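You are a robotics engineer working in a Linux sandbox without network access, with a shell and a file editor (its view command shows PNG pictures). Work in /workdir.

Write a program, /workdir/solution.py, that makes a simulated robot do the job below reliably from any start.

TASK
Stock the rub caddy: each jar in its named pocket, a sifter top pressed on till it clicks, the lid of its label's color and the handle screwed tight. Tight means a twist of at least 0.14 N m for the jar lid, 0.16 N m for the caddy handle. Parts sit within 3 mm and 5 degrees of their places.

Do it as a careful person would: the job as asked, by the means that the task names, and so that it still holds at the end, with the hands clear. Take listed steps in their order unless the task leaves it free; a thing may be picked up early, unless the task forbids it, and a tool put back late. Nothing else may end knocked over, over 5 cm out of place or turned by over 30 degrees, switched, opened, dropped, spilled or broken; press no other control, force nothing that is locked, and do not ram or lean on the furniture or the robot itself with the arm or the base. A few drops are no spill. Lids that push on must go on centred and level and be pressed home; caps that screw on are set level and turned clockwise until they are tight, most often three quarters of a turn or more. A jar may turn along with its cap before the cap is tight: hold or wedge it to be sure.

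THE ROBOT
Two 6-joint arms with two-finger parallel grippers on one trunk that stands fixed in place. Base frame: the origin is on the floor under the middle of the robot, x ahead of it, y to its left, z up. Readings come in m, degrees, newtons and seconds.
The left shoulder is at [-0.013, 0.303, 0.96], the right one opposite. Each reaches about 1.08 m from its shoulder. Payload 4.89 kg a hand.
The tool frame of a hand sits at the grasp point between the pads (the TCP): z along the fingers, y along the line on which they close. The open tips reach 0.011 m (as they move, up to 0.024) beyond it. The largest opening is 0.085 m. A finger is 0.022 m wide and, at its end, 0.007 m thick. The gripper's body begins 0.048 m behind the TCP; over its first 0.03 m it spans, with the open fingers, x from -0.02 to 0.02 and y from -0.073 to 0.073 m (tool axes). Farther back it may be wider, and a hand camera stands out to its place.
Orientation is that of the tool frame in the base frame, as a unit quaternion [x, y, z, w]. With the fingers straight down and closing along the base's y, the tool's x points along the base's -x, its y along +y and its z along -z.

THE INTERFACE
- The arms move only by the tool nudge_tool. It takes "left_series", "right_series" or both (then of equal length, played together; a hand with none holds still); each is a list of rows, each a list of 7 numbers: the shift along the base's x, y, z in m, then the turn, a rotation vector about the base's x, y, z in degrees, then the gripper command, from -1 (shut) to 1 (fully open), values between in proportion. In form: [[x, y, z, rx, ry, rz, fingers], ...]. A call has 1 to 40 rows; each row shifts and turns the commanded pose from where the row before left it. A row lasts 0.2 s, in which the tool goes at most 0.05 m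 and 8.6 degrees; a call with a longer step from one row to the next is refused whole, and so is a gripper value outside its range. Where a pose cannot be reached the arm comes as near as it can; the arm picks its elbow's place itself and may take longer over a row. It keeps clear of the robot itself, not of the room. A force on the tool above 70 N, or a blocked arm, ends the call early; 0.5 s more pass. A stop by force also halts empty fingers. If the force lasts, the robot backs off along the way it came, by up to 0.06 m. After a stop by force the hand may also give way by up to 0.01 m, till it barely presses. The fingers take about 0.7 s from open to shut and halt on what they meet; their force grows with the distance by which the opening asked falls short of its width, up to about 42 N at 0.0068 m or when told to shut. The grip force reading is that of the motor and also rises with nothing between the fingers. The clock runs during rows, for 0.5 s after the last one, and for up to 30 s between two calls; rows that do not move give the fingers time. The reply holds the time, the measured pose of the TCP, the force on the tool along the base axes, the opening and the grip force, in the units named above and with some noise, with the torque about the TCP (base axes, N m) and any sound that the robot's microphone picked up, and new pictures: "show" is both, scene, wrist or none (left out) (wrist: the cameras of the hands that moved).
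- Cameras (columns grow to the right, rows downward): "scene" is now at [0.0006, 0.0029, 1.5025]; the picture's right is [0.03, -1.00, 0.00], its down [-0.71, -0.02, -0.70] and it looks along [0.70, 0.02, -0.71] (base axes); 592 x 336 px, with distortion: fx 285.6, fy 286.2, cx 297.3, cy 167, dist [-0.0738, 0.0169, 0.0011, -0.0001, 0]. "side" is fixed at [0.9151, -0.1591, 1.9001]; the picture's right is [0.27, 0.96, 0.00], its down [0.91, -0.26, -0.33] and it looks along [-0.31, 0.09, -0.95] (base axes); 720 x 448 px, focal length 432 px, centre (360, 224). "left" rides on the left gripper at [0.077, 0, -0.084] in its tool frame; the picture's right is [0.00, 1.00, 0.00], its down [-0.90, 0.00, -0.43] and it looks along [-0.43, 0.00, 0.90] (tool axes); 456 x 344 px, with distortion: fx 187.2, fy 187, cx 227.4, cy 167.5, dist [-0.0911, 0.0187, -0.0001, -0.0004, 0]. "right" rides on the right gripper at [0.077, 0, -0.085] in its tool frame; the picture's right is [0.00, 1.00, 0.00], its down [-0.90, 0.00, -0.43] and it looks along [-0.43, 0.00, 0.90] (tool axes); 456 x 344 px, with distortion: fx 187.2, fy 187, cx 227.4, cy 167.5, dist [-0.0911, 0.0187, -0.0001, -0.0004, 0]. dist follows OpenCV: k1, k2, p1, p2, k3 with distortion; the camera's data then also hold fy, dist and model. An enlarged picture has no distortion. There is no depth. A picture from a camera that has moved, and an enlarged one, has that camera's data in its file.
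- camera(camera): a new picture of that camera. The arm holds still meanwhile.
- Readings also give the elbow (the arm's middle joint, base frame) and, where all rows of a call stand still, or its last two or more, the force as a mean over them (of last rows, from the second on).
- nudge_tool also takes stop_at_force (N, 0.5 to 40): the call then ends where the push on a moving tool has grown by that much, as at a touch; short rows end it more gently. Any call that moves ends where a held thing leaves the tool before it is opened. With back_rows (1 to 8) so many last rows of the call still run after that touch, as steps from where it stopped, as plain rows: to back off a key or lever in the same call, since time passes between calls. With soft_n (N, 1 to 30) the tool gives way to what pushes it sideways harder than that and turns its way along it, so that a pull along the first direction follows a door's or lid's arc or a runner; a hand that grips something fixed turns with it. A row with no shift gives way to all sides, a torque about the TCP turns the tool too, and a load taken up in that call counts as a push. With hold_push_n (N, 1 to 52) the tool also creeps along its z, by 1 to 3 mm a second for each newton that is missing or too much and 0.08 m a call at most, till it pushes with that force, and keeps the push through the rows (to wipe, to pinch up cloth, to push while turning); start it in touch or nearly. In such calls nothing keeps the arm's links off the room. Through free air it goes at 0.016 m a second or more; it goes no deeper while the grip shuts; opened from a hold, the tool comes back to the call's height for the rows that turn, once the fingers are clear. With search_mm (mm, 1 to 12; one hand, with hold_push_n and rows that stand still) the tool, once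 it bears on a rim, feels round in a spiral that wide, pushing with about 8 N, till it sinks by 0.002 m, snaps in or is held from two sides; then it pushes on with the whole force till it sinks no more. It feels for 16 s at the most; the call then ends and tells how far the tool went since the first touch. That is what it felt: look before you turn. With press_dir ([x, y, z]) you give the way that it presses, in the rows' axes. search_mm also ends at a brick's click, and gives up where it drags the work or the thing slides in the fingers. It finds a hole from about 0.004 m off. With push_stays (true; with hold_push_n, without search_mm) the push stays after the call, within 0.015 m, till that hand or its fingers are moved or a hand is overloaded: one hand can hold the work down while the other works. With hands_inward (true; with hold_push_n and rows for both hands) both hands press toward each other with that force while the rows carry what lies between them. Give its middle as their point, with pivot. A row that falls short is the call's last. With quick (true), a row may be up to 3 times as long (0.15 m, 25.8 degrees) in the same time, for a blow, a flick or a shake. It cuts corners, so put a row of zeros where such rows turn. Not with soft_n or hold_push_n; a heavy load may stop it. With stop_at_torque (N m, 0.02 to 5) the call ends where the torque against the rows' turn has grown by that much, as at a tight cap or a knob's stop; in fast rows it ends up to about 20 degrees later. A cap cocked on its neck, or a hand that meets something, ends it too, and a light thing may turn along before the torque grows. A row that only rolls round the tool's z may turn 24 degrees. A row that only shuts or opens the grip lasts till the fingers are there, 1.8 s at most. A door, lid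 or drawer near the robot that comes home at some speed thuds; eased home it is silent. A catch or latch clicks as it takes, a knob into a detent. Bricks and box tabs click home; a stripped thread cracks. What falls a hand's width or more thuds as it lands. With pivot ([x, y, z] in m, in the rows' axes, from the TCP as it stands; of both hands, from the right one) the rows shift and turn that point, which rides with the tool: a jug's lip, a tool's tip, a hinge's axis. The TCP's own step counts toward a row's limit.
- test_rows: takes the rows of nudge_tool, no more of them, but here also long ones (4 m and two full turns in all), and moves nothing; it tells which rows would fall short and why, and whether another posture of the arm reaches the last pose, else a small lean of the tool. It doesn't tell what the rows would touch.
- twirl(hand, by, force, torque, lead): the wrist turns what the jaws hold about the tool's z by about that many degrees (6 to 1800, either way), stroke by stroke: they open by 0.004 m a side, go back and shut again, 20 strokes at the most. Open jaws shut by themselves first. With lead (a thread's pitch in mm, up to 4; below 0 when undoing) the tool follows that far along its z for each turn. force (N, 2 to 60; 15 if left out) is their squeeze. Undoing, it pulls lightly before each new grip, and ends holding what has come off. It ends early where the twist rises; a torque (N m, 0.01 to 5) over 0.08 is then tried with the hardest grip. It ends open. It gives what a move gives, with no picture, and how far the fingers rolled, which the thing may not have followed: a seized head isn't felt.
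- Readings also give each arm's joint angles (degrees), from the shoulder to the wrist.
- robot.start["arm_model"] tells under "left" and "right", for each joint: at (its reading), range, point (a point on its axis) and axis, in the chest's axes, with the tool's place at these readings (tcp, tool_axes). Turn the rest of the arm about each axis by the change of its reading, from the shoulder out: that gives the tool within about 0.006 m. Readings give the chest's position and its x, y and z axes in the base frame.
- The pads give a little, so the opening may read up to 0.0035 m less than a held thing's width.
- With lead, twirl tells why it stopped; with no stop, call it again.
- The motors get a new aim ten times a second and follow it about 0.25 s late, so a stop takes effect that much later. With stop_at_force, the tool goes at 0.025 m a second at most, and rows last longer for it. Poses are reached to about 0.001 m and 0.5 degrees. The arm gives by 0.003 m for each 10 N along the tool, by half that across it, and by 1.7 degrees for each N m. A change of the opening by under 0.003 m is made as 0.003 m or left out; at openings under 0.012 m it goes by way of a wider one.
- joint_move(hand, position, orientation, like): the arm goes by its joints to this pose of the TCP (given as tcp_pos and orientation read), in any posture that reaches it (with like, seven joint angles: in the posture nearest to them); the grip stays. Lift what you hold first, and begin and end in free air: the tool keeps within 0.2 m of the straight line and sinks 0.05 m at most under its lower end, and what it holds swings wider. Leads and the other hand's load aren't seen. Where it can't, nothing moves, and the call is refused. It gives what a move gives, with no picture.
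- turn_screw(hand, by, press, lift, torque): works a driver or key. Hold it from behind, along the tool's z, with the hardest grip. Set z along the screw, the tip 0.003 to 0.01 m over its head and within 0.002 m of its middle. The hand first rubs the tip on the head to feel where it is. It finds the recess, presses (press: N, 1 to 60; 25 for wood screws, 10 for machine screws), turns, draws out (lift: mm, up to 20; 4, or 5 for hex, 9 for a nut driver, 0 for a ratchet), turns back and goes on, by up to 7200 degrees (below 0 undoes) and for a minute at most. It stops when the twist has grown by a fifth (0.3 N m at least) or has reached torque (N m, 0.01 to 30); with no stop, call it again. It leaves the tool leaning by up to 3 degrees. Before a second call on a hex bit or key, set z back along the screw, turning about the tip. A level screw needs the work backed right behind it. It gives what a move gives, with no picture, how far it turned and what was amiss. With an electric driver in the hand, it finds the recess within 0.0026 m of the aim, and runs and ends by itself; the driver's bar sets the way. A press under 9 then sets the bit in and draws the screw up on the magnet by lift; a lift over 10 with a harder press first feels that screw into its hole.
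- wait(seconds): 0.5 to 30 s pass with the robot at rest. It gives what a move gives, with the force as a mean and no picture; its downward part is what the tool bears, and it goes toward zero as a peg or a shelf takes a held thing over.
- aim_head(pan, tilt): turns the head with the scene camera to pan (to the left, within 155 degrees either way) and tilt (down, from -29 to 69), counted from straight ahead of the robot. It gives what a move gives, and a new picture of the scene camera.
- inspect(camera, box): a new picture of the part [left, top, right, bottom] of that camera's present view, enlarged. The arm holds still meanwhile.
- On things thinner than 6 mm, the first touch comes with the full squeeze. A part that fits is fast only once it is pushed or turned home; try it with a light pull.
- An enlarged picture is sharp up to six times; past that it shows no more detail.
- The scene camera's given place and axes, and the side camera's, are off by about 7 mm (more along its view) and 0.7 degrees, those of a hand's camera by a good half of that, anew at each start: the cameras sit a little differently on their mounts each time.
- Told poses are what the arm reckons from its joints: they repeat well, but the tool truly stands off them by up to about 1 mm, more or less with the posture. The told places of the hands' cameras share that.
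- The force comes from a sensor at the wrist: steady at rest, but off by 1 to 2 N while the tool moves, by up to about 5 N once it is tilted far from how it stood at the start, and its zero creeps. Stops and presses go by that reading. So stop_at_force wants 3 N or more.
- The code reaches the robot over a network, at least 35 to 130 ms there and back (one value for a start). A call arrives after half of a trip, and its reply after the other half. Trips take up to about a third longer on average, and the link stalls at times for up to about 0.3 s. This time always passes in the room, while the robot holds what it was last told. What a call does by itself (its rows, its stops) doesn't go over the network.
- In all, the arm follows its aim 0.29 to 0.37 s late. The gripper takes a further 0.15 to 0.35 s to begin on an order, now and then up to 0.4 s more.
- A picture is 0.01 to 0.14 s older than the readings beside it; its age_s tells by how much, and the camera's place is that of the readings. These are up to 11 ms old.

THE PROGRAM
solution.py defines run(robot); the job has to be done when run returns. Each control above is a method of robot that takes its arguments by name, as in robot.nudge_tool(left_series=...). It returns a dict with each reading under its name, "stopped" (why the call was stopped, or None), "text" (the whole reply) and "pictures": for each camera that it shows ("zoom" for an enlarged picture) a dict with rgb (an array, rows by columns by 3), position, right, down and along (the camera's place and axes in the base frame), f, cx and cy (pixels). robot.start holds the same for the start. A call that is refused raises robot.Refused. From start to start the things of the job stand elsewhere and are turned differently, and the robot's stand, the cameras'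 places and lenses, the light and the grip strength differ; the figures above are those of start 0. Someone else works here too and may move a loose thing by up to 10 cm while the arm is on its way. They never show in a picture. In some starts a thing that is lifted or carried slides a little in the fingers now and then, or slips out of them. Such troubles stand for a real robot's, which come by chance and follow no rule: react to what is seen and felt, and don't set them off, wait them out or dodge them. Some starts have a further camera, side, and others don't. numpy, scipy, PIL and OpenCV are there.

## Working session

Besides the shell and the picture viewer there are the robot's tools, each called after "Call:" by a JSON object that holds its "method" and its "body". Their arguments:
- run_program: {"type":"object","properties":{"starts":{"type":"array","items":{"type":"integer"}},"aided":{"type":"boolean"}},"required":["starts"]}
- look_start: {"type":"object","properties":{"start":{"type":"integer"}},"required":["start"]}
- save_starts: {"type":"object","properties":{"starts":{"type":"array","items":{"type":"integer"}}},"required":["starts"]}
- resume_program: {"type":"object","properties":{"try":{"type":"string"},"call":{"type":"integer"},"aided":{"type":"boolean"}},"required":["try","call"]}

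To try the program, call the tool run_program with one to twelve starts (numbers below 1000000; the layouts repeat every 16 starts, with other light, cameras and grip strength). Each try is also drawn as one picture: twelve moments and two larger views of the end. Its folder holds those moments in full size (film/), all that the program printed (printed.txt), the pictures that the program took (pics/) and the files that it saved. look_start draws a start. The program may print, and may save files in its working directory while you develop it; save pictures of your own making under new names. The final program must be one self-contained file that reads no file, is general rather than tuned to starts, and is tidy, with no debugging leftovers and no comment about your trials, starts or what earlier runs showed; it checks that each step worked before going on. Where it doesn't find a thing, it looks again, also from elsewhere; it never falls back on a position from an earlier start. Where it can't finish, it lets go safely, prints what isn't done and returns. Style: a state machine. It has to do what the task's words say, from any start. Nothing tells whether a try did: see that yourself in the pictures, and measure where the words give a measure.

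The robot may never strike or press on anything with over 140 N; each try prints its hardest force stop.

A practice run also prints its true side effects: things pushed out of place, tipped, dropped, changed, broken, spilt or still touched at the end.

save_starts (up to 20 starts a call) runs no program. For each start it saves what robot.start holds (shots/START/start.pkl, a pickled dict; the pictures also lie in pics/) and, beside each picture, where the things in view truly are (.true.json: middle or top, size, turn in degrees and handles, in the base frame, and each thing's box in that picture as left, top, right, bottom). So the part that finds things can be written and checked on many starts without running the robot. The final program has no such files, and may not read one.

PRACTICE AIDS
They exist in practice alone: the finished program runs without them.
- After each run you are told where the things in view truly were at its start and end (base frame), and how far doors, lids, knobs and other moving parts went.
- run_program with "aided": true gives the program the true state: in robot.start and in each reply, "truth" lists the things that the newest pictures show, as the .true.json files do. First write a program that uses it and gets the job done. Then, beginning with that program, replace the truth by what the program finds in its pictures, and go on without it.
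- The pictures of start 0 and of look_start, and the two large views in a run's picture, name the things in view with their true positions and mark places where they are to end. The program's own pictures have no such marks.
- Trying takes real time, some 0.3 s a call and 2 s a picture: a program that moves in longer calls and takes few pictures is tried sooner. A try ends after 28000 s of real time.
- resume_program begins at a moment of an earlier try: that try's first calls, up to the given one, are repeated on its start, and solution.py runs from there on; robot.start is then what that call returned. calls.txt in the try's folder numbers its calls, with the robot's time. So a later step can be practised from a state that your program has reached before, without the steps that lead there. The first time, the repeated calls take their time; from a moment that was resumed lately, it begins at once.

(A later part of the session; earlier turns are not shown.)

Call:
{"method": "run_program", "body": {"starts": [336,337,339,341,2010,2006], "aided": true}}

```text
start 336: the program crashed; ended at 741 s after 571 calls; force stops 0; side effects: rub sifter0 on the floor; picture: runs/032_start336/film.png
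truly, at the start (base frame, m): rub caddy middle [0.891, -0.1, 0.935], turned -90.0 degrees; beef rub jar middle [0.691, -0.34, 0.958], turned 68.0 degrees; pork rub jar middle [0.74, 0.071, 0.958], turned 132.0 degrees; chicken rub jar middle [0.814, -0.336, 0.958], turned -101.0 degrees; lamb rub jar middle [0.857, 0.134, 0.958], turned -3.0 degrees; sifter top middle [0.994, -0.015, 0.914], turned 171.0 degrees; jar lid middle [0.669, -0.133, 0.92], turned 100.0 degrees; sifter top middle [0.791, -0.026, 0.914], turned -120.0 degrees; jar lid middle [0.752, -0.174, 0.92], turned -14.0 degrees; sifter top middle [0.912, -0.333, 0.914], turned -77.0 degrees; jar lid middle [0.705, -0.257, 0.92], turned -147.0 degrees; sifter top middle [0.624, -0.256, 0.915], turned -4.0 degrees; jar lid middle [0.696, -0.06, 0.92], turned -70.0 degrees; caddy handle middle [0.803, -0.232, 0.925], turned 88.0 degrees
truly, at the end (base frame, m): rub caddy middle [0.891, -0.1, 0.935], turned -90.0 degrees; beef rub jar middle [0.784, -0.116, 0.958], turned 30.0 degrees; pork rub jar middle [0.898, -0.042, 0.97], turned 90.0 degrees; chicken rub jar middle [0.814, -0.337, 0.958], turned -101.0 degrees; lamb rub jar middle [0.929, 0.11, 0.932], turned -30.0 degrees; sifter top middle [0.445, 1.024, 0.004], turned -176.0 degrees; jar lid middle [0.669, -0.133, 0.92], turned 100.0 degrees; sifter top middle [0.791, -0.026, 0.914], turned -120.0 degrees; jar lid middle [0.756, -0.182, 0.92], turned -12.0 degrees; sifter top middle [0.912, -0.333, 0.914], turned -77.0 degrees; jar lid middle [0.705, -0.257, 0.92], turned -147.0 degrees; sifter top middle [0.624, -0.256, 0.915], turned -4.0 degrees; jar lid middle [0.613, 0.003, 0.92], turned -157.0 degrees; caddy handle middle [0.803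, -0.232, 0.925], turned 88.0 degrees; bowl of soapy water middle [1.11, -0.13, 0.944], turned 0.0 degrees; cutlery drawer middle [0.856, 0.05, 0.758], slid to 0.0 (shut 0.0, open 0.425)
truly, parts that move: corner drawer slides from 0 (shut) to 425 (open) mm: 0 at the start, 0 to 0 on the way, 0 at the end; head of the pepper mill turns from 0 (shut) to 3600 (open) degrees: 0 at the start, 0 to 0 on the way, 0 at the end; cutlery drawer slides from 0 (shut) to 425 (open) mm: 0 at the start, 0 to 0 on the way, 0 at the end; dial turns from 0 (shut) to 355 (open) degrees: 0 at the start, 0 to 0 on the way, 0 at the end
Traceback (most recent call last):
  File "solution.py", line 2079, in run
    try: job.run()
         ~~~~~~~^^
  File "solution.py", line 1430, in run
    state = state()
  File "solution.py", line 1619, in choose
    plan = planner(step, part)
  File "solution.py", line 1643, in plan_push
    return plan_pushing(part, self.obstacles(part), lambda there: 2.0 * self.straying(there))
  File "solution.py", line 617, in plan_pushing
    stroke = best_stroke(thing, way, distance, obstacles)
  File "solution.py", line 627, in best_stroke
    heights = [COUNTER + min(0.012, thing.length / 4)] + [COUNTER + CADDY_SIZE[2] + 0.003] * (thing.kind == "jar" and thing.lying)
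                                                         ~~~~~~~~~~~~~~~~~~~~~~~~~~~~~~~~~~^~~~~~~~~~~~~~~~~~~~~~~~~~~~~~~~~~~~~~~
TypeError: can't multiply sequence by non-int of type 'numpy.bool'

start 337: the program ran to its end; ended at 3585 s after 3376 calls; force stops 7, the hardest at 123 N; side effects: pressed on the robot itself with the arm or base; picture: runs/032_start337/film.png
truly, at the start (base frame, m): rub caddy middle [0.585, 0.588, 0.935], turned -45.0 degrees; beef rub jar middle [0.532, 0.368, 0.958], turned -104.0 degrees; pork rub jar middle [0.378, 0.71, 0.958], turned 42.0 degrees; chicken rub jar middle [0.737, 0.209, 0.958], turned 0.0 degrees; lamb rub jar middle [0.219, 0.675, 0.958], turned -95.0 degrees; sifter top middle [0.476, 0.534, 0.914], turned 104.0 degrees; jar lid middle [0.726, 0.597, 0.92], turned -139.0 degrees; sifter top middle [0.751, 0.436, 0.914], turned -109.0 degrees; jar lid middle [0.393, 0.555, 0.92], turned 86.0 degrees; sifter top middle [0.411, 0.634, 0.914], turned -32.0 degrees; jar lid middle [0.573, 0.439, 0.92], turned 0.0 degrees; sifter top middle [0.714, 0.323, 0.914], turned -148.0 degrees; jar lid middle [0.311, 0.525, 0.92], turned 35.0 degrees; caddy handle middle [0.418, 0.391, 0.92], turned -32.0 degrees; dish cloth middle [0.233, 0.899, 0.911], its own corners [[0.27, 0.68, 0.911], [0.445, 0.927, 0.911], [0.201, 1.108, 0.911], [0.026, 0.861, 0.911]], 100% lying open; lid middle [0.495, 1.061, 1.137], turned -35.0 degrees
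truly, at the end (base frame, m): rub caddy middle [0.585, 0.588, 0.935], turned -45.0 degrees; beef rub jar middle [0.398, 0.553, 0.932], turned -99.0 degrees; pork rub jar middle [0.378, 0.71, 0.958], turned 42.0 degrees; chicken rub jar middle [0.737, 0.209, 0.958], turned 0.0 degrees; lamb rub jar middle [0.219, 0.675, 0.958], turned -95.0 degrees; sifter top middle [0.476, 0.534, 0.914], turned 104.0 degrees; jar lid middle [0.726, 0.597, 0.92], turned -139.0 degrees; sifter top middle [0.751, 0.436, 0.914], turned -109.0 degrees; jar lid middle [0.307, 0.606, 0.92], turned -3.0 degrees; sifter top middle [0.411, 0.634, 0.914], turned -32.0 degrees; jar lid middle [0.573, 0.439, 0.92], turned 0.0 degrees; sifter top middle [0.714, 0.323, 0.914], turned -148.0 degrees; jar lid middle [0.311, 0.525, 0.92], turned 35.0 degrees; caddy handle middle [0.418, 0.391, 0.92], turned -32.0 degrees
truly, parts that move: cutlery drawer slides from 0 (shut) to 425 (open) mm: 0 at the start, 0 to 0 on the way, 0 at the end; head of the pepper mill turns from 0 (shut) to 3600 (open) degrees: 0 at the start, 0 to 0 on the way, 0 at the end; corner drawer slides from 0 (shut) to 425 (open) mm: 0 at the start, 0 to 0 on the way, 0 at the end
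[drop] jar red after 10 of 15 rows
[   53 s] jar BEEF: part has slipped out of fingers
[  101 s] jar BEEF: part is not where it was
[  153 s] jar BEEF: hand met something on its way
[survey] 6 of 13
[  214 s] jar PORK: fingers closed to 0 mm
[survey] 12 of 13
[  346 s] jar BEEF: fingers closed to 0 mm
[survey] 12 of 13
[  482 s] jar BEEF: fingers closed to 0 mm
[survey] 5 of 13
[  542 s] jar BEEF: not found, looking again
[survey] 7 of 13
[  614 s] jar PORK: fingers closed to 13 mm
[survey] 10 of 13
[  744 s] jar BEEF: fingers closed to 0 mm
[survey] 5 of 13
[  814 s] jar BEEF: not found, looking again
[survey] 6 of 13
[  906 s] jar PORK: part is not where it was
[survey] 6 of 13
[  987 s] jar LAMB: fingers closed to 0 mm
[survey] 6 of 13
[ 1055 s] jar LAMB: fingers closed to 0 mm
[survey] 11 of 13
[ 1180 s] jar LAMB: fingers closed to 0 mm
[survey] 11 of 13
[ 1302 s] jar PORK: fingers closed to 0 mm
[survey] 10 of 13
[ 1428 s] jar LAMB: fingers closed to 0 mm
[survey] 11 of 13
[ 1552 s] jar PORK: fingers closed to 0 mm
[survey] 10 of 13
[ 1668 s] jar LAMB: fingers closed to 0 mm
[survey] 10 of 13
[ 1784 s] jar PORK: fingers closed to 0 mm
[survey] 10 of 13
[ 1905 s] jar LAMB: fingers closed to 0 mm
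[survey] 10 of 13
[ 2032 s] jar PORK: fingers closed to 0 mm
[survey] 10 of 13
[ 2142 s] jar LAMB: fingers closed to 0 mm
[survey] 10 of 13
[ 2250 s] jar PORK: fingers closed to 0 mm
[survey] 10 of 13
[ 2359 s] jar LAMB: fingers closed to 0 mm
[survey] 10 of 13
[ 2468 s] jar PORK: fingers closed to 0 mm
[survey] 10 of 13
[ 2579 s] jar LAMB: fingers closed to 0 mm
[survey] 10 of 13
[ 2681 s] jar PORK: fingers closed to 0 mm
[survey] 11 of 13
[ 2769 s] jar LAMB: fingers closed to 0 mm
[survey] 10 of 13
[ 2827 s] jar CHICKEN: not found, looking again
[survey] 10 of 13
[ 2920 s] jar CHICKEN: not found, looking again
[survey] 10 of 13
[ 3026 s] jar CHICKEN: not found, looking again
[survey] 10 of 13
[ 3124 s] jar CHICKEN: not found, looking again
[survey] 10 of 13
[ 3215 s] handle: not found, looking again
[survey] 10 of 13
[ 3306 s] handle: not found, looking again
[survey] 10 of 13
[ 3383 s] handle: not found, looking again
[survey] 10 of 13
[ 3463 s] handle: not found, looking again
[survey] 10 of 13
[ 3585 s] not done: jar BEEF, jar PORK, jar CHICKEN, jar LAMB, sifter BEEF, 
done:

start 339: the program ran to its end; ended at 455 s after 438 calls; force stops 0; side effects: none; picture: runs/032_start339/film.png
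truly, at the start (base frame, m): rub caddy middle [0.932, -0.058, 0.935], turned 94.0 degrees; beef rub jar middle [0.664, -0.404, 0.958], turned 126.0 degrees; pork rub jar middle [0.82, 0.168, 0.958], turned -155.0 degrees; chicken rub jar middle [0.815, -0.467, 0.958], turned -16.0 degrees; lamb rub jar middle [0.744, 0.132, 0.958], turned 65.0 degrees; sifter top middle [0.828, 0.097, 0.914], turned -65.0 degrees; jar lid middle [0.812, -0.186, 0.92], turned -78.0 degrees; sifter top middle [0.666, 0.067, 0.914], turned 119.0 degrees; jar lid middle [0.703, -0.187, 0.92], turned -83.0 degrees; sifter top middle [0.833, 0.026, 0.914], turned -23.0 degrees; jar lid middle [0.686, -0.116, 0.92], turned 124.0 degrees; sifter top middle [0.924, -0.33, 0.914], turned -74.0 degrees; jar lid middle [0.664, -0.019, 0.92], turned -125.0 degrees; caddy handle middle [0.733, -0.321, 0.925], turned 8.0 degrees
truly, at the end (base frame, m): rub caddy middle [0.932, -0.058, 0.935], turned 94.0 degrees; beef rub jar middle [0.934, -0.193, 0.97], turned 94.0 degrees; pork rub jar middle [0.929, -0.116, 0.97], turned -176.0 degrees; chicken rub jar middle [0.921, -0.001, 0.97], turned 4.0 degrees; lamb rub jar middle [0.916, 0.076, 0.97], turned 94.0 degrees; sifter top middle [0.828, 0.097, 0.914], turned -65.0 degrees; jar lid middle [0.812, -0.186, 0.92], turned -78.0 degrees; sifter top middle [0.666, 0.067, 0.914], turned 119.0 degrees; jar lid middle [0.703, -0.187, 0.92], turned -83.0 degrees; sifter top middle [0.833, 0.026, 0.914], turned -23.0 degrees; jar lid middle [0.686, -0.116, 0.92], turned 124.0 degrees; sifter top middle [0.924, -0.33, 0.914], turned -74.0 degrees; jar lid middle [0.664, -0.019, 0.92], turned -125.0 degrees; caddy handle middle [0.733, -0.321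, 0.925], turned 8.0 degrees; mild mustard bottle middle [1.16, 0.19, 1.002], turned -95.0 degrees; cutlery drawer middle [0.856, 0.05, 0.758], slid to 0.0 (shut 0.0, open 0.425)
truly, parts that move: cutlery drawer slides from 0 (shut) to 425 (open) mm: 0 at the start, 0 to 0 on the way, 0 at the end; corner drawer slides from 0 (shut) to 425 (open) mm: 0 at the start, 0 to 0 on the way, 0 at the end; head of the pepper mill turns from 0 (shut) to 3600 (open) degrees: 0 at the start, 0 to 0 on the way, 0 at the end; dial turns from 0 (shut) to 355 (open) degrees: 0 at the start, 0 to 0 on the way, 0 at the end
[drop] jar green after 1 of 11 rows
[   71 s] jar LAMB: part has slipped out of fingers
[  128 s] jar LAMB: stood up
[drop] jar red after 0 of 15 rows
[  186 s] jar BEEF: part has slipped out of fingers
[drop] jar blue after 0 of 14 rows
[  242 s] jar PORK: part has slipped out of fingers
[drop] jar yellow after 1 of 18 rows
[  304 s] jar CHICKEN: part has slipped out of fingers
[cut]
done: jjjj

start 341: the program ran to its end; ended at 582 s after 530 calls; force stops 0; side effects: rub jar lamb was dropped, not set down; rub jar chicken was dropped, not set down; rub jar beef was dropped, not set down; picture: runs/032_start341/film.png
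truly, at the start (base frame, m): rub caddy middle [0.841, -0.05, 0.935], turned -90.0 degrees; beef rub jar middle [0.781, -0.425, 0.958], turned 103.0 degrees; pork rub jar middle [0.66, 0.202, 0.958], turned 163.0 degrees; chicken rub jar middle [0.612, -0.188, 0.958], turned -3.0 degrees; lamb rub jar middle [0.741, -0.007, 0.958], turned -123.0 degrees; sifter top middle [0.589, 0.249, 0.914], turned 6.0 degrees; jar lid middle [0.626, 0.112, 0.92], turned 47.0 degrees; sifter top middle [0.925, -0.043, 0.914], turned 10.0 degrees; jar lid middle [0.704, 0.092, 0.92], turned 161.0 degrees; sifter top middle [0.944, 0.229, 0.914], turned -108.0 degrees; jar lid middle [0.639, -0.394, 0.92], turned -78.0 degrees; sifter top middle [0.897, -0.347, 0.914], turned -152.0 degrees; jar lid middle [0.741, -0.207, 0.92], turned -141.0 degrees; caddy handle middle [0.649, -0.319, 0.925], turned -28.0 degrees
truly, at the end (base frame, m): rub caddy middle [0.841, -0.05, 0.935], turned -90.0 degrees; beef rub jar middle [0.847, 0.084, 0.97], turned 90.0 degrees; pork rub jar middle [0.847, 0.008, 0.97], turned 180.0 degrees; chicken rub jar middle [0.847, -0.108, 0.97], turned 0.0 degrees; lamb rub jar middle [0.847, -0.184, 0.97], turned -180.0 degrees; sifter top middle [0.589, 0.249, 0.914], turned 6.0 degrees; jar lid middle [0.626, 0.112, 0.92], turned 47.0 degrees; sifter top middle [0.925, -0.043, 0.914], turned 10.0 degrees; jar lid middle [0.704, 0.092, 0.92], turned 161.0 degrees; sifter top middle [0.944, 0.229, 0.914], turned -108.0 degrees; jar lid middle [0.639, -0.394, 0.92], turned -78.0 degrees; sifter top middle [0.897, -0.347, 0.914], turned -152.0 degrees; jar lid middle [0.782, -0.345, 0.92], turned -124.0 degrees; caddy handle middle [0.649, -0.319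, 0.925], turned -28.0 degrees; bowl of soapy water middle [1.06, -0.08, 0.944], turned 0.0 degrees; cutlery drawer middle [0.806, 0.1, 0.758], slid to 0.0 (shut 0.0, open 0.425)
truly, parts that move: corner drawer slides from 0 (shut) to 425 (open) mm: 0 at the start, 0 to 0 on the way, 0 at the end; head of the pepper mill turns from 0 (shut) to 3600 (open) degrees: 0 at the start, 0 to 0 on the way, 0 at the end; cutlery drawer slides from 0 (shut) to 425 (open) mm: 0 at the start, 0 to 0 on the way, 0 at the end; dial turns from 0 (shut) to 355 (open) degrees: 0 at the start, 0 to 0 on the way, 0 at the end
[drop] jar blue after 0 of 13 rows
[   71 s] jar PORK: part has slipped out of fingers
[drop] jar green after 6 of 15 rows
[  117 s] jar LAMB: part has slipped out of fingers
[drop] jar yellow after 4 of 13 rows
[  169 s] jar CHICKEN: part has slipped out of fingers
[  235 s] jar CHICKEN: stood up
[drop] jar red after 6 of 19 rows
[  292 s] jar BEEF: part has slipped out of fingers
[  360 s] jar BEEF: laid on its side, to be stood up
[  434 s] jar BEEF: stood up
[cut]
done: jjjj

start 2010: the program ran to its end; ended at 2011 s after 1498 calls; force stops 0; side effects: none; picture: runs/032_start2010/film.png
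truly, at the start (base frame, m): rub caddy middle [0.871, -0.09, 0.935], turned -84.0 degrees; beef rub jar middle [0.799, -0.393, 0.958], turned -60.0 degrees; pork rub jar middle [0.896, 0.146, 0.958], turned 75.0 degrees; chicken rub jar middle [0.744, -0.318, 0.958], turned 82.0 degrees; lamb rub jar middle [0.64, 0.155, 0.958], turned 49.0 degrees; sifter top middle [0.74, 0.103, 0.914], turned -132.0 degrees; jar lid middle [0.625, -0.089, 0.92], turned -85.0 degrees; sifter top middle [0.755, -0.041, 0.914], turned 32.0 degrees; jar lid middle [0.812, 0.156, 0.92], turned 71.0 degrees; sifter top middle [0.599, -0.307, 0.914], turned -53.0 degrees; jar lid middle [0.62, -0.189, 0.92], turned 105.0 degrees; sifter top middle [0.761, -0.192, 0.914], turned -86.0 degrees; jar lid middle [0.75, -0.106, 0.92], turned 95.0 degrees; caddy handle middle [0.648, -0.427, 0.925], turned 112.0 degrees
truly, at the end (base frame, m): rub caddy middle [0.869, -0.09, 0.935], turned -85.0 degrees; beef rub jar middle [0.863, 0.045, 0.97], turned -85.0 degrees; pork rub jar middle [0.871, -0.032, 0.97], turned 96.0 degrees; chicken rub jar middle [0.881, -0.147, 0.97], turned -175.0 degrees; lamb rub jar middle [0.888, -0.224, 0.97], turned 6.0 degrees; sifter top middle [0.74, 0.103, 0.914], turned -132.0 degrees; jar lid middle [0.625, -0.089, 0.92], turned -85.0 degrees; sifter top middle [0.755, -0.041, 0.914], turned 32.0 degrees; jar lid middle [0.812, 0.156, 0.92], turned 71.0 degrees; sifter top middle [0.599, -0.307, 0.914], turned -53.0 degrees; jar lid middle [0.62, -0.189, 0.92], turned 105.0 degrees; sifter top middle [0.759, -0.192, 0.914], turned -82.0 degrees; jar lid middle [0.75, -0.106, 0.92], turned 95.0 degrees; caddy handle middle [0.648, -0.427, 0.925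], turned 112.0 degrees; bowl of soapy water middle [1.06, -0.13, 0.944], turned 0.0 degrees; cutlery drawer middle [0.806, 0.05, 0.758], slid to 0.0 (shut 0.0, open 0.425)
truly, parts that move: corner drawer slides from 0 (shut) to 425 (open) mm: 0 at the start, 0 to 0 on the way, 0 at the end; head of the pepper mill turns from 0 (shut) to 3600 (open) degrees: 0 at the start, 0 to 0 on the way, 0 at the end; cutlery drawer slides from 0 (shut) to 425 (open) mm: 0 at the start, 0 to 0 on the way, 0 at the end; dial turns from 0 (shut) to 355 (open) degrees: 0 at the start, 0 to 0 on the way, 0 at the end
[drop] jar blue after 4 of 11 rows
[   69 s] jar PORK: part has slipped out of fingers
[  131 s] jar PORK: stood up
[drop] jar green after 4 of 18 rows
[  185 s] jar LAMB: part has slipped out of fingers
[drop] jar yellow after 8 of 12 rows
[  241 s] jar CHICKEN: part has slipped out of fingers
[survey] 12 of 13
[drop] jar red after 0 of 17 rows
[  425 s] jar BEEF: part has slipped out of fingers
[survey] 12 of 13
[  609 s] jar LAMB: stopped 10.5 mm above its seat
[  619 s] jar LAMB: stopped 9.9 mm above its seat
[  626 s] jar LAMB: stopped 10.8 mm above its seat
[  635 s] jar LAMB: stopped 17.9 mm above its seat
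[  645 s] jar LAMB: stopped 8.7 mm above its seat
[  652 s] jar LAMB: stopped 17.8 mm above its seat
[  661 s] jar LAMB: stopped 9.5 mm above its seat
[  669 s] jar LAMB: stopped 7.2 mm above its seat
[  677 s] jar LAMB: stopped 18.5 mm above its seat
[  686 s] jar LAMB: stopped 19.2 mm above its seat
[  688 s] jar LAMB: it does not go on
[  876 s] jar CHICKEN: something has been moved
[ 1044 s] jar CHICKEN: part is not where it was
[ 1236 s] jar CHICKEN: part is not where it was
[ 1363 s] jar CHICKEN: part is not where it was
[ 1492 s] jar CHICKEN: part is not where it was
[ 1617 s] jar CHICKEN: part is not where it was
[ 1743 s] jar CHICKEN: part is not where it was
[ 1897 s] jar CHICKEN: part is not where it was
[ 1957 s] jar CHICKEN: stood up
[cut]
done: jjjj

start 2006: the program crashed; ended at 247 s after 243 calls; force stops 0; side effects: none; picture: runs/032_start2006/film.png
truly, at the start (base frame, m): rub caddy middle [0.974, -0.056, 0.935], turned -101.0 degrees; beef rub jar middle [0.792, -0.168, 0.958], turned -9.0 degrees; pork rub jar middle [0.855, 0.177, 0.958], turned -105.0 degrees; chicken rub jar middle [0.723, -0.363, 0.958], turned 2.0 degrees; lamb rub jar middle [0.738, 0.166, 0.958], turned -166.0 degrees; sifter top middle [0.677, 0.012, 0.915], turned -88.0 degrees; jar lid middle [0.739, 0.03, 0.92], turned 173.0 degrees; sifter top middle [0.723, -0.167, 0.914], turned 142.0 degrees; jar lid middle [0.811, 0.055, 0.92], turned -69.0 degrees; sifter top middle [0.847, -0.099, 0.914], turned 48.0 degrees; jar lid middle [0.955, -0.288, 0.92], turned 58.0 degrees; sifter top middle [0.695, -0.286, 0.914], turned 0.0 degrees; jar lid middle [0.765, -0.087, 0.92], turned -90.0 degrees; caddy handle middle [0.744, -0.23, 0.925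], turned -174.0 degrees
truly, at the end (base frame, m): rub caddy middle [0.974, -0.056, 0.935], turned -101.0 degrees; beef rub jar middle [0.792, -0.168, 0.958], turned -9.0 degrees; pork rub jar middle [0.855, 0.177, 0.958], turned -105.0 degrees; chicken rub jar middle [0.829, -0.366, 0.932], turned -97.0 degrees; lamb rub jar middle [0.86, -0.015, 0.958], turned 0.0 degrees; sifter top middle [0.677, 0.012, 0.915], turned -88.0 degrees; jar lid middle [0.739, 0.03, 0.92], turned 173.0 degrees; sifter top middle [0.723, -0.167, 0.914], turned 142.0 degrees; jar lid middle [0.811, 0.055, 0.92], turned -69.0 degrees; sifter top middle [0.847, -0.099, 0.914], turned 48.0 degrees; jar lid middle [0.955, -0.288, 0.92], turned 58.0 degrees; sifter top middle [0.695, -0.286, 0.914], turned 0.0 degrees; jar lid middle [0.765, -0.087, 0.92], turned -90.0 degrees; caddy handle middle [0.744, -0.23, 0.925], turned -174.0 degrees; dish cloth middle [0.901, 0.421, 0.911], its own corners [[0.772, 0.24, 0.911], [1.07, 0.291, 0.911], [1.026, 0.591, 0.911], [0.727, 0.541, 0.911]], 100% lying open
truly, parts that move: cutlery drawer slides from 0 (shut) to 425 (open) mm: 0 at the start, 0 to 0 on the way, 0 at the end; corner drawer slides from 0 (shut) to 425 (open) mm: 0 at the start, 0 to 0 on the way, 0 at the end; head of the pepper mill turns from 0 (shut) to 3600 (open) degrees: 0 at the start, 0 to 0 on the way, 0 at the end
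Traceback (most recent call last):
  File "solution.py", line 2079, in run
    try: job.run()
         ~~~~~~~^^
  File "solution.py", line 1430, in run
    state = state()
  File "solution.py", line 1619, in choose
    plan = planner(step, part)
  File "solution.py", line 1643, in plan_push
    return plan_pushing(part, self.obstacles(part), lambda there: 2.0 * self.straying(there))
  File "solution.py", line 617, in plan_pushing
    stroke = best_stroke(thing, way, distance, obstacles)
  File "solution.py", line 627, in best_stroke
    heights = [COUNTER + min(0.012, thing.length / 4)] + [COUNTER + CADDY_SIZE[2] + 0.003] * (thing.kind == "jar" and thing.lying)
                                                         ~~~~~~~~~~~~~~~~~~~~~~~~~~~~~~~~~~^~~~~~~~~~~~~~~~~~~~~~~~~~~~~~~~~~~~~~~
TypeError: can't multiply sequence by non-int of type 'numpy.bool'
```

```bash
cd /workdir/runs/032_start337; grep -v "^    loose" out.txt | sed -n 1,60p | cut -c1-190 | grep -v scan; grep "loose jar" out.txt | head -12 | cut -c1-150; awk '$2>84 && $2<175' trace.txt | cut -c1-220
```

```text
  e001 c4 caddy_from_head 1.1s: caddy  [572. 579. 910.] y315 p0.0 r0 s0.91 err [-13.4  -9.3   0. ] dy 0.4 tilt 0
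  e002 c6 caddy_near 1.0s: caddy  [582. 586. 910.] y315 p0.0 r0 s0.67 err [-3.3 -1.6  0. ] dy 0.1 tilt 0
  e003 c18 calibrate 1.3s: caddy  [584. 587. 910.] y315 p0.0 r0 s0.84 err [-1.  -0.7  0. ] dy 0.0 tilt 0 [-1.3  1.2  4.4 -3.1 -0.4  1.3]
  e007 c54 any_gone 0.1s: False
  e008 c56 measure 0.1s: jar red [532. 368. 910.] y-14 p0.0 r0 s0.99 err [-0.3 -0.4  0.5] dy -0.1 tilt 0
[drop] jar red after 10 of 15 rows
[   53 s] the jar of pocket BEEF: the part has slipped out of the fingers
  e012 c127 calibrate 1.4s: caddy  [584. 589. 910.] y315 p0.0 r0 s0.88 err [-1.5  1.1  0. ] dy 0.2 tilt 0 [ 0.6  0.3  0.2 -6.2 -5.   4.5]
  e013 c129 any_gone 0.0s: False
  e014 c131 measure 0.3s: None
[  101 s] the jar of pocket BEEF: the part is not where it was
  e018 c188 any_gone 0.1s: False
[  153 s] the jar of pocket BEEF: the hand met something on its way
[survey] 6 of 13
  e028 c265 any_gone 0.1s: False
  e029 c267 measure 0.1s: jar blue [378. 711. 910.] y132 p0.0 r0 s0.99 err [0.3 1.  0.5] dy -0.3 tilt 0
[  214 s] the jar of pocket PORK: the fingers closed to 0 mm
[survey] 12 of 13
  e039 c379 any_gone 0.1s: False
  e040 c381 measure 0.3s: jar red [440. 574. 932.] y26 p90.0 r0 s0.84 err [-1.5 -0.5  0. ] dy 35.1 tilt 90
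[  346 s] the jar of pocket BEEF: the fingers closed to 0 mm
[survey] 12 of 13
  e050 c503 any_gone 0.1s: False
  e051 c505 measure 0.2s: jar red [440. 574. 932.] y26 p90.0 r0 s0.84 err [-1.2 -0.8  0. ] dy 35.1 tilt 90
    loose jar yellow [736. 208. 910.] y-0 p0.0 r0 s0.98 err [-1.4 -0.9  0.5] dy -0.1 tilt 0
    loose jar blue [378. 711. 910.] y132 p0.0 r0 s0.98 err [-0.3  1.4  0.5] dy -0.2 tilt 0
    loose jar red [530. 367. 910.] y-14 p0.0 r0 s0.96 err [-2.1 -1.5  0.5] dy -0.4 tilt 0
    loose jar green [218. 675. 910.] y175 p0.0 r0 s0.91 err [-1.4  0.1  0.5] dy 0.1 tilt 0
    loose jar yellow [736. 208. 910.] y-0 p0.0 r0 s0.98 err [-1.4 -0.9  0.5] dy -0.1 tilt 0
    loose jar blue [378. 711. 910.] y132 p0.0 r0 s0.98 err [-0.3  1.4  0.5] dy -0.2 tilt 0
    loose jar green [218. 675. 910.] y175 p0.0 r0 s0.91 err [-1.4  0.1  0.5] dy 0.1 tilt 0
    loose jar red [441. 575. 932.] y26 p90.0 r-90 s0.88 err [-0.9  0.6  0. ] dy 34.9 tilt 90
    loose jar yellow [736. 208. 910.] y-0 p0.0 r0 s0.98 err [-1.4 -0.9  0.5] dy -0.1 tilt 0
    loose jar blue [378. 711. 910.] y132 p0.0 r0 s0.98 err [-0.3  1.4  0.5] dy -0.2 tilt 0
    loose jar green [219. 676. 910.] y85 p0.0 r0 s0.97 err [-0.5  0.9  0.5] dy 0.1 tilt 0
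    loose jar red [441. 575. 932.] y26 p90.0 r0 s0.90 err [-1.1  0.5  0. ] dy 34.9 tilt 90
 116   88.4 r calibrate<fetch        p [ 496.6  309.4 1119.7] yaw    9.9 tilt  10.1 F [-0.1  1.   0.2] T [-0.16 -0.05 -0.01] w 85.2 g 0  
 120   91.5 r calibrate<fetch        p [ 606.2  244.6 1119.8] yaw   80.2 tilt  10.1 F [-0.7  0.4  0.3] T [-0.08 -0.14 -0.03] w 85.2 g 0  
 124   94.2 r calibrate<fetch        p [ 555.8  417.6 1089.6] yaw   45.2 tilt  29.8 F [-1.1  1.8  1.1] T [-0.27 -0.21 -0.15] w 85.2 g 0  
 128   99.9 r fetch                  p [ 409.3  302.6 1110.1] yaw -250.0 tilt  -5.1 F [ 0.  -0.1  0.6] T [0.   0.02 0.  ] w 55.2 g 0  
 130  100.8 r fetch                  p [ 409.6  302.7 1109.6] yaw -249.4 tilt  -5.1 F [-0.3 -0.1  0.2] T [ 0.01 -0.03  0.03] w 55.2 g 0  
 132  107.4 r park<use<survey        p [ 360.2 -419.6 1270.6] yaw   -0.3 tilt  -0.0 F [-0.3  0.5 -0.2] T [-0.08 -0.06  0.  ] w 55.2 g 0  
 133  110.0 l survey                 p [ 662.1  425.7 1210.5] yaw   45.2 tilt  -0.2 F [ 1.2 -0.2  0.2] T [ 0.03  0.16 -0.01] w 84.8 g 0  
 151  120.4 l survey                 p [ 478.   482.2 1210.2] yaw   45.2 tilt  -0.1 F [0.6 0.1 0.1] T [-0.01  0.08 -0.01] w 84.8 g 0  
 172  133.1 l survey                 p [ 420.5  666.5 1210.2] yaw   45.0 tilt  -0.3 F [ 0.  -0.2 -0.1] T [ 0.04 -0.01 -0.01] w 84.8 g 0  
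 186  145.0 l park<use<fetch         p [ 359.1  419.3 1270.5] yaw   -0.0 tilt  -0.1 F [ 0.7 -0.5  0.3] T [ 0.06  0.09 -0.01] w 84.8 g 0  
 187  151.7 r fetch                  p [ 374.9  484.8 1141.4] yaw -163.4 tilt -53.7 F [  4.4 -38.8 -29.9] T [ 5.62 -0.05  0.66] w 55.2 g 0  
 189  152.8 r fetch                  p [ 376.9  494.6 1137.3] yaw -162.4 tilt -54.6 F [-0.1  3.4  0. ] T [-0.3  -0.18 -0.39] w 55.2 g 0 stopped in row 2 (left hand): the force on the too 
 190  154.2 r park<use<survey        p [ 356.9  446.2 1244.9] yaw -163.2 tilt -54.8 F [ -8.5   7.4 -13.2] T [ 0.23 -0.78 -0.62] w 54.4 g 0  
 191  155.1 l survey                 p [ 360.5  435.2 1287.3] yaw    0.6 tilt   0.1 F [ 5.4 -0.3 11.6] T [-0.47  0.24  0.17] w 85.6 g 1  
 196  159.1 l survey                 p [ 360.5  435.3 1287.4] yaw    0.5 tilt   0.1 F [ 5.5 -0.3 11.6] T [-0.48  0.23  0.16] w 85.6 g 0  
 202  163.3 l survey                 p [ 361.7  444.7 1284.2] yaw    2.4 tilt   0.0 F [ 0.6 -9.3 12.4] T [-0.32  0.22  0.09] w 85.6 g 3  
 209  167.3 l survey                 p [ 338.7  473.1 1267.9] yaw   11.1 tilt  -1.3 F [-1.2 -2.3  1.5] T [ 0.27 -0.13 -0.02] w 84.8 g 0 stopped in row 3 (right hand): the force on the to 
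 220  174.1 l survey                 p [ 349.3  477.  1268.9] yaw   11.6 tilt  -0.4 F [-0.1 -0.8  0. ] T [ 0.11 -0.04  0.01] w 84.8 g 0  
```

```bash
cd /workdir; ls; ls dev dev/src; wc -l dev/src/*; cat dev/mk.sh; ls runs | tail -30
```

```text
dev
pics
runs
shots
solution.py
start0
view
dev:
_sol.py
base.py
cam.py
e1.py
e2.py
ed.py
fallen.pkl
h_cock.py
h_drop.py
k.py
lib.py
logs.py
lst.py
map.py
mk.sh
mont.py
mounts.pkl
rp.py
safe_v1.py
src
src_v1
st.py
t1.py
t10.py
t11.py
t12.py
t12o.py
t13.py
t14.py
t15.py
t16.py
t17.py
t18.py
t19.py
t2.py
t20.py
t21.py
t22.py
t3.py
t4.py
t5.py
t6.py
t7.py
t8.py
t9.py
t_conv.py
t_plan.py
t_reach.py
truth.py

dev/src:
a_head.py
b_world.py
c_eyes.py
c_see.py
c_truth.py
d_job.py
e_dev.py
e_run.py
e_x1.py
   277 dev/src/a_head.py
   363 dev/src/b_world.py
   426 dev/src/c_eyes.py
   310 dev/src/c_see.py
    93 dev/src/c_truth.py
   616 dev/src/d_job.py
    75 dev/src/e_dev.py
     4 dev/src/e_run.py
    18 dev/src/e_x1.py
  2182 total
#!/bin/bash
# mk.sh tail [until] [hookfile]
cd /workdir/dev/src; cat a_head.py b_world.py c_see.py c_eyes.py d_job.py e_$1.py > /workdir/solution.py; cd /workdir
[ -n "$2" ] && sed -i "s/^UNTIL=1e9/UNTIL=$2/" solution.py
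[ -n "$3" ] && sed -i "/#HOOK/r /workdir/dev/$3" solution.py
python -c "import solution" && wc -l solution.py; python -m pyflakes solution.py 2>/dev/null
024_start329
025_start326
026_start327
026_start328
026_start330
026_start331
026_start332
026_start333
026_start334
026_start342
027_start326
027_start335
028_start336
028_start337
028_start339
028_start341
029_start2001
029_start2003
029_start2006
029_start2008
029_start2010
029_start2013
030_start2008
031_start2008
032_start2006
032_start2010
032_start336
032_start337
032_start339
032_start341
```

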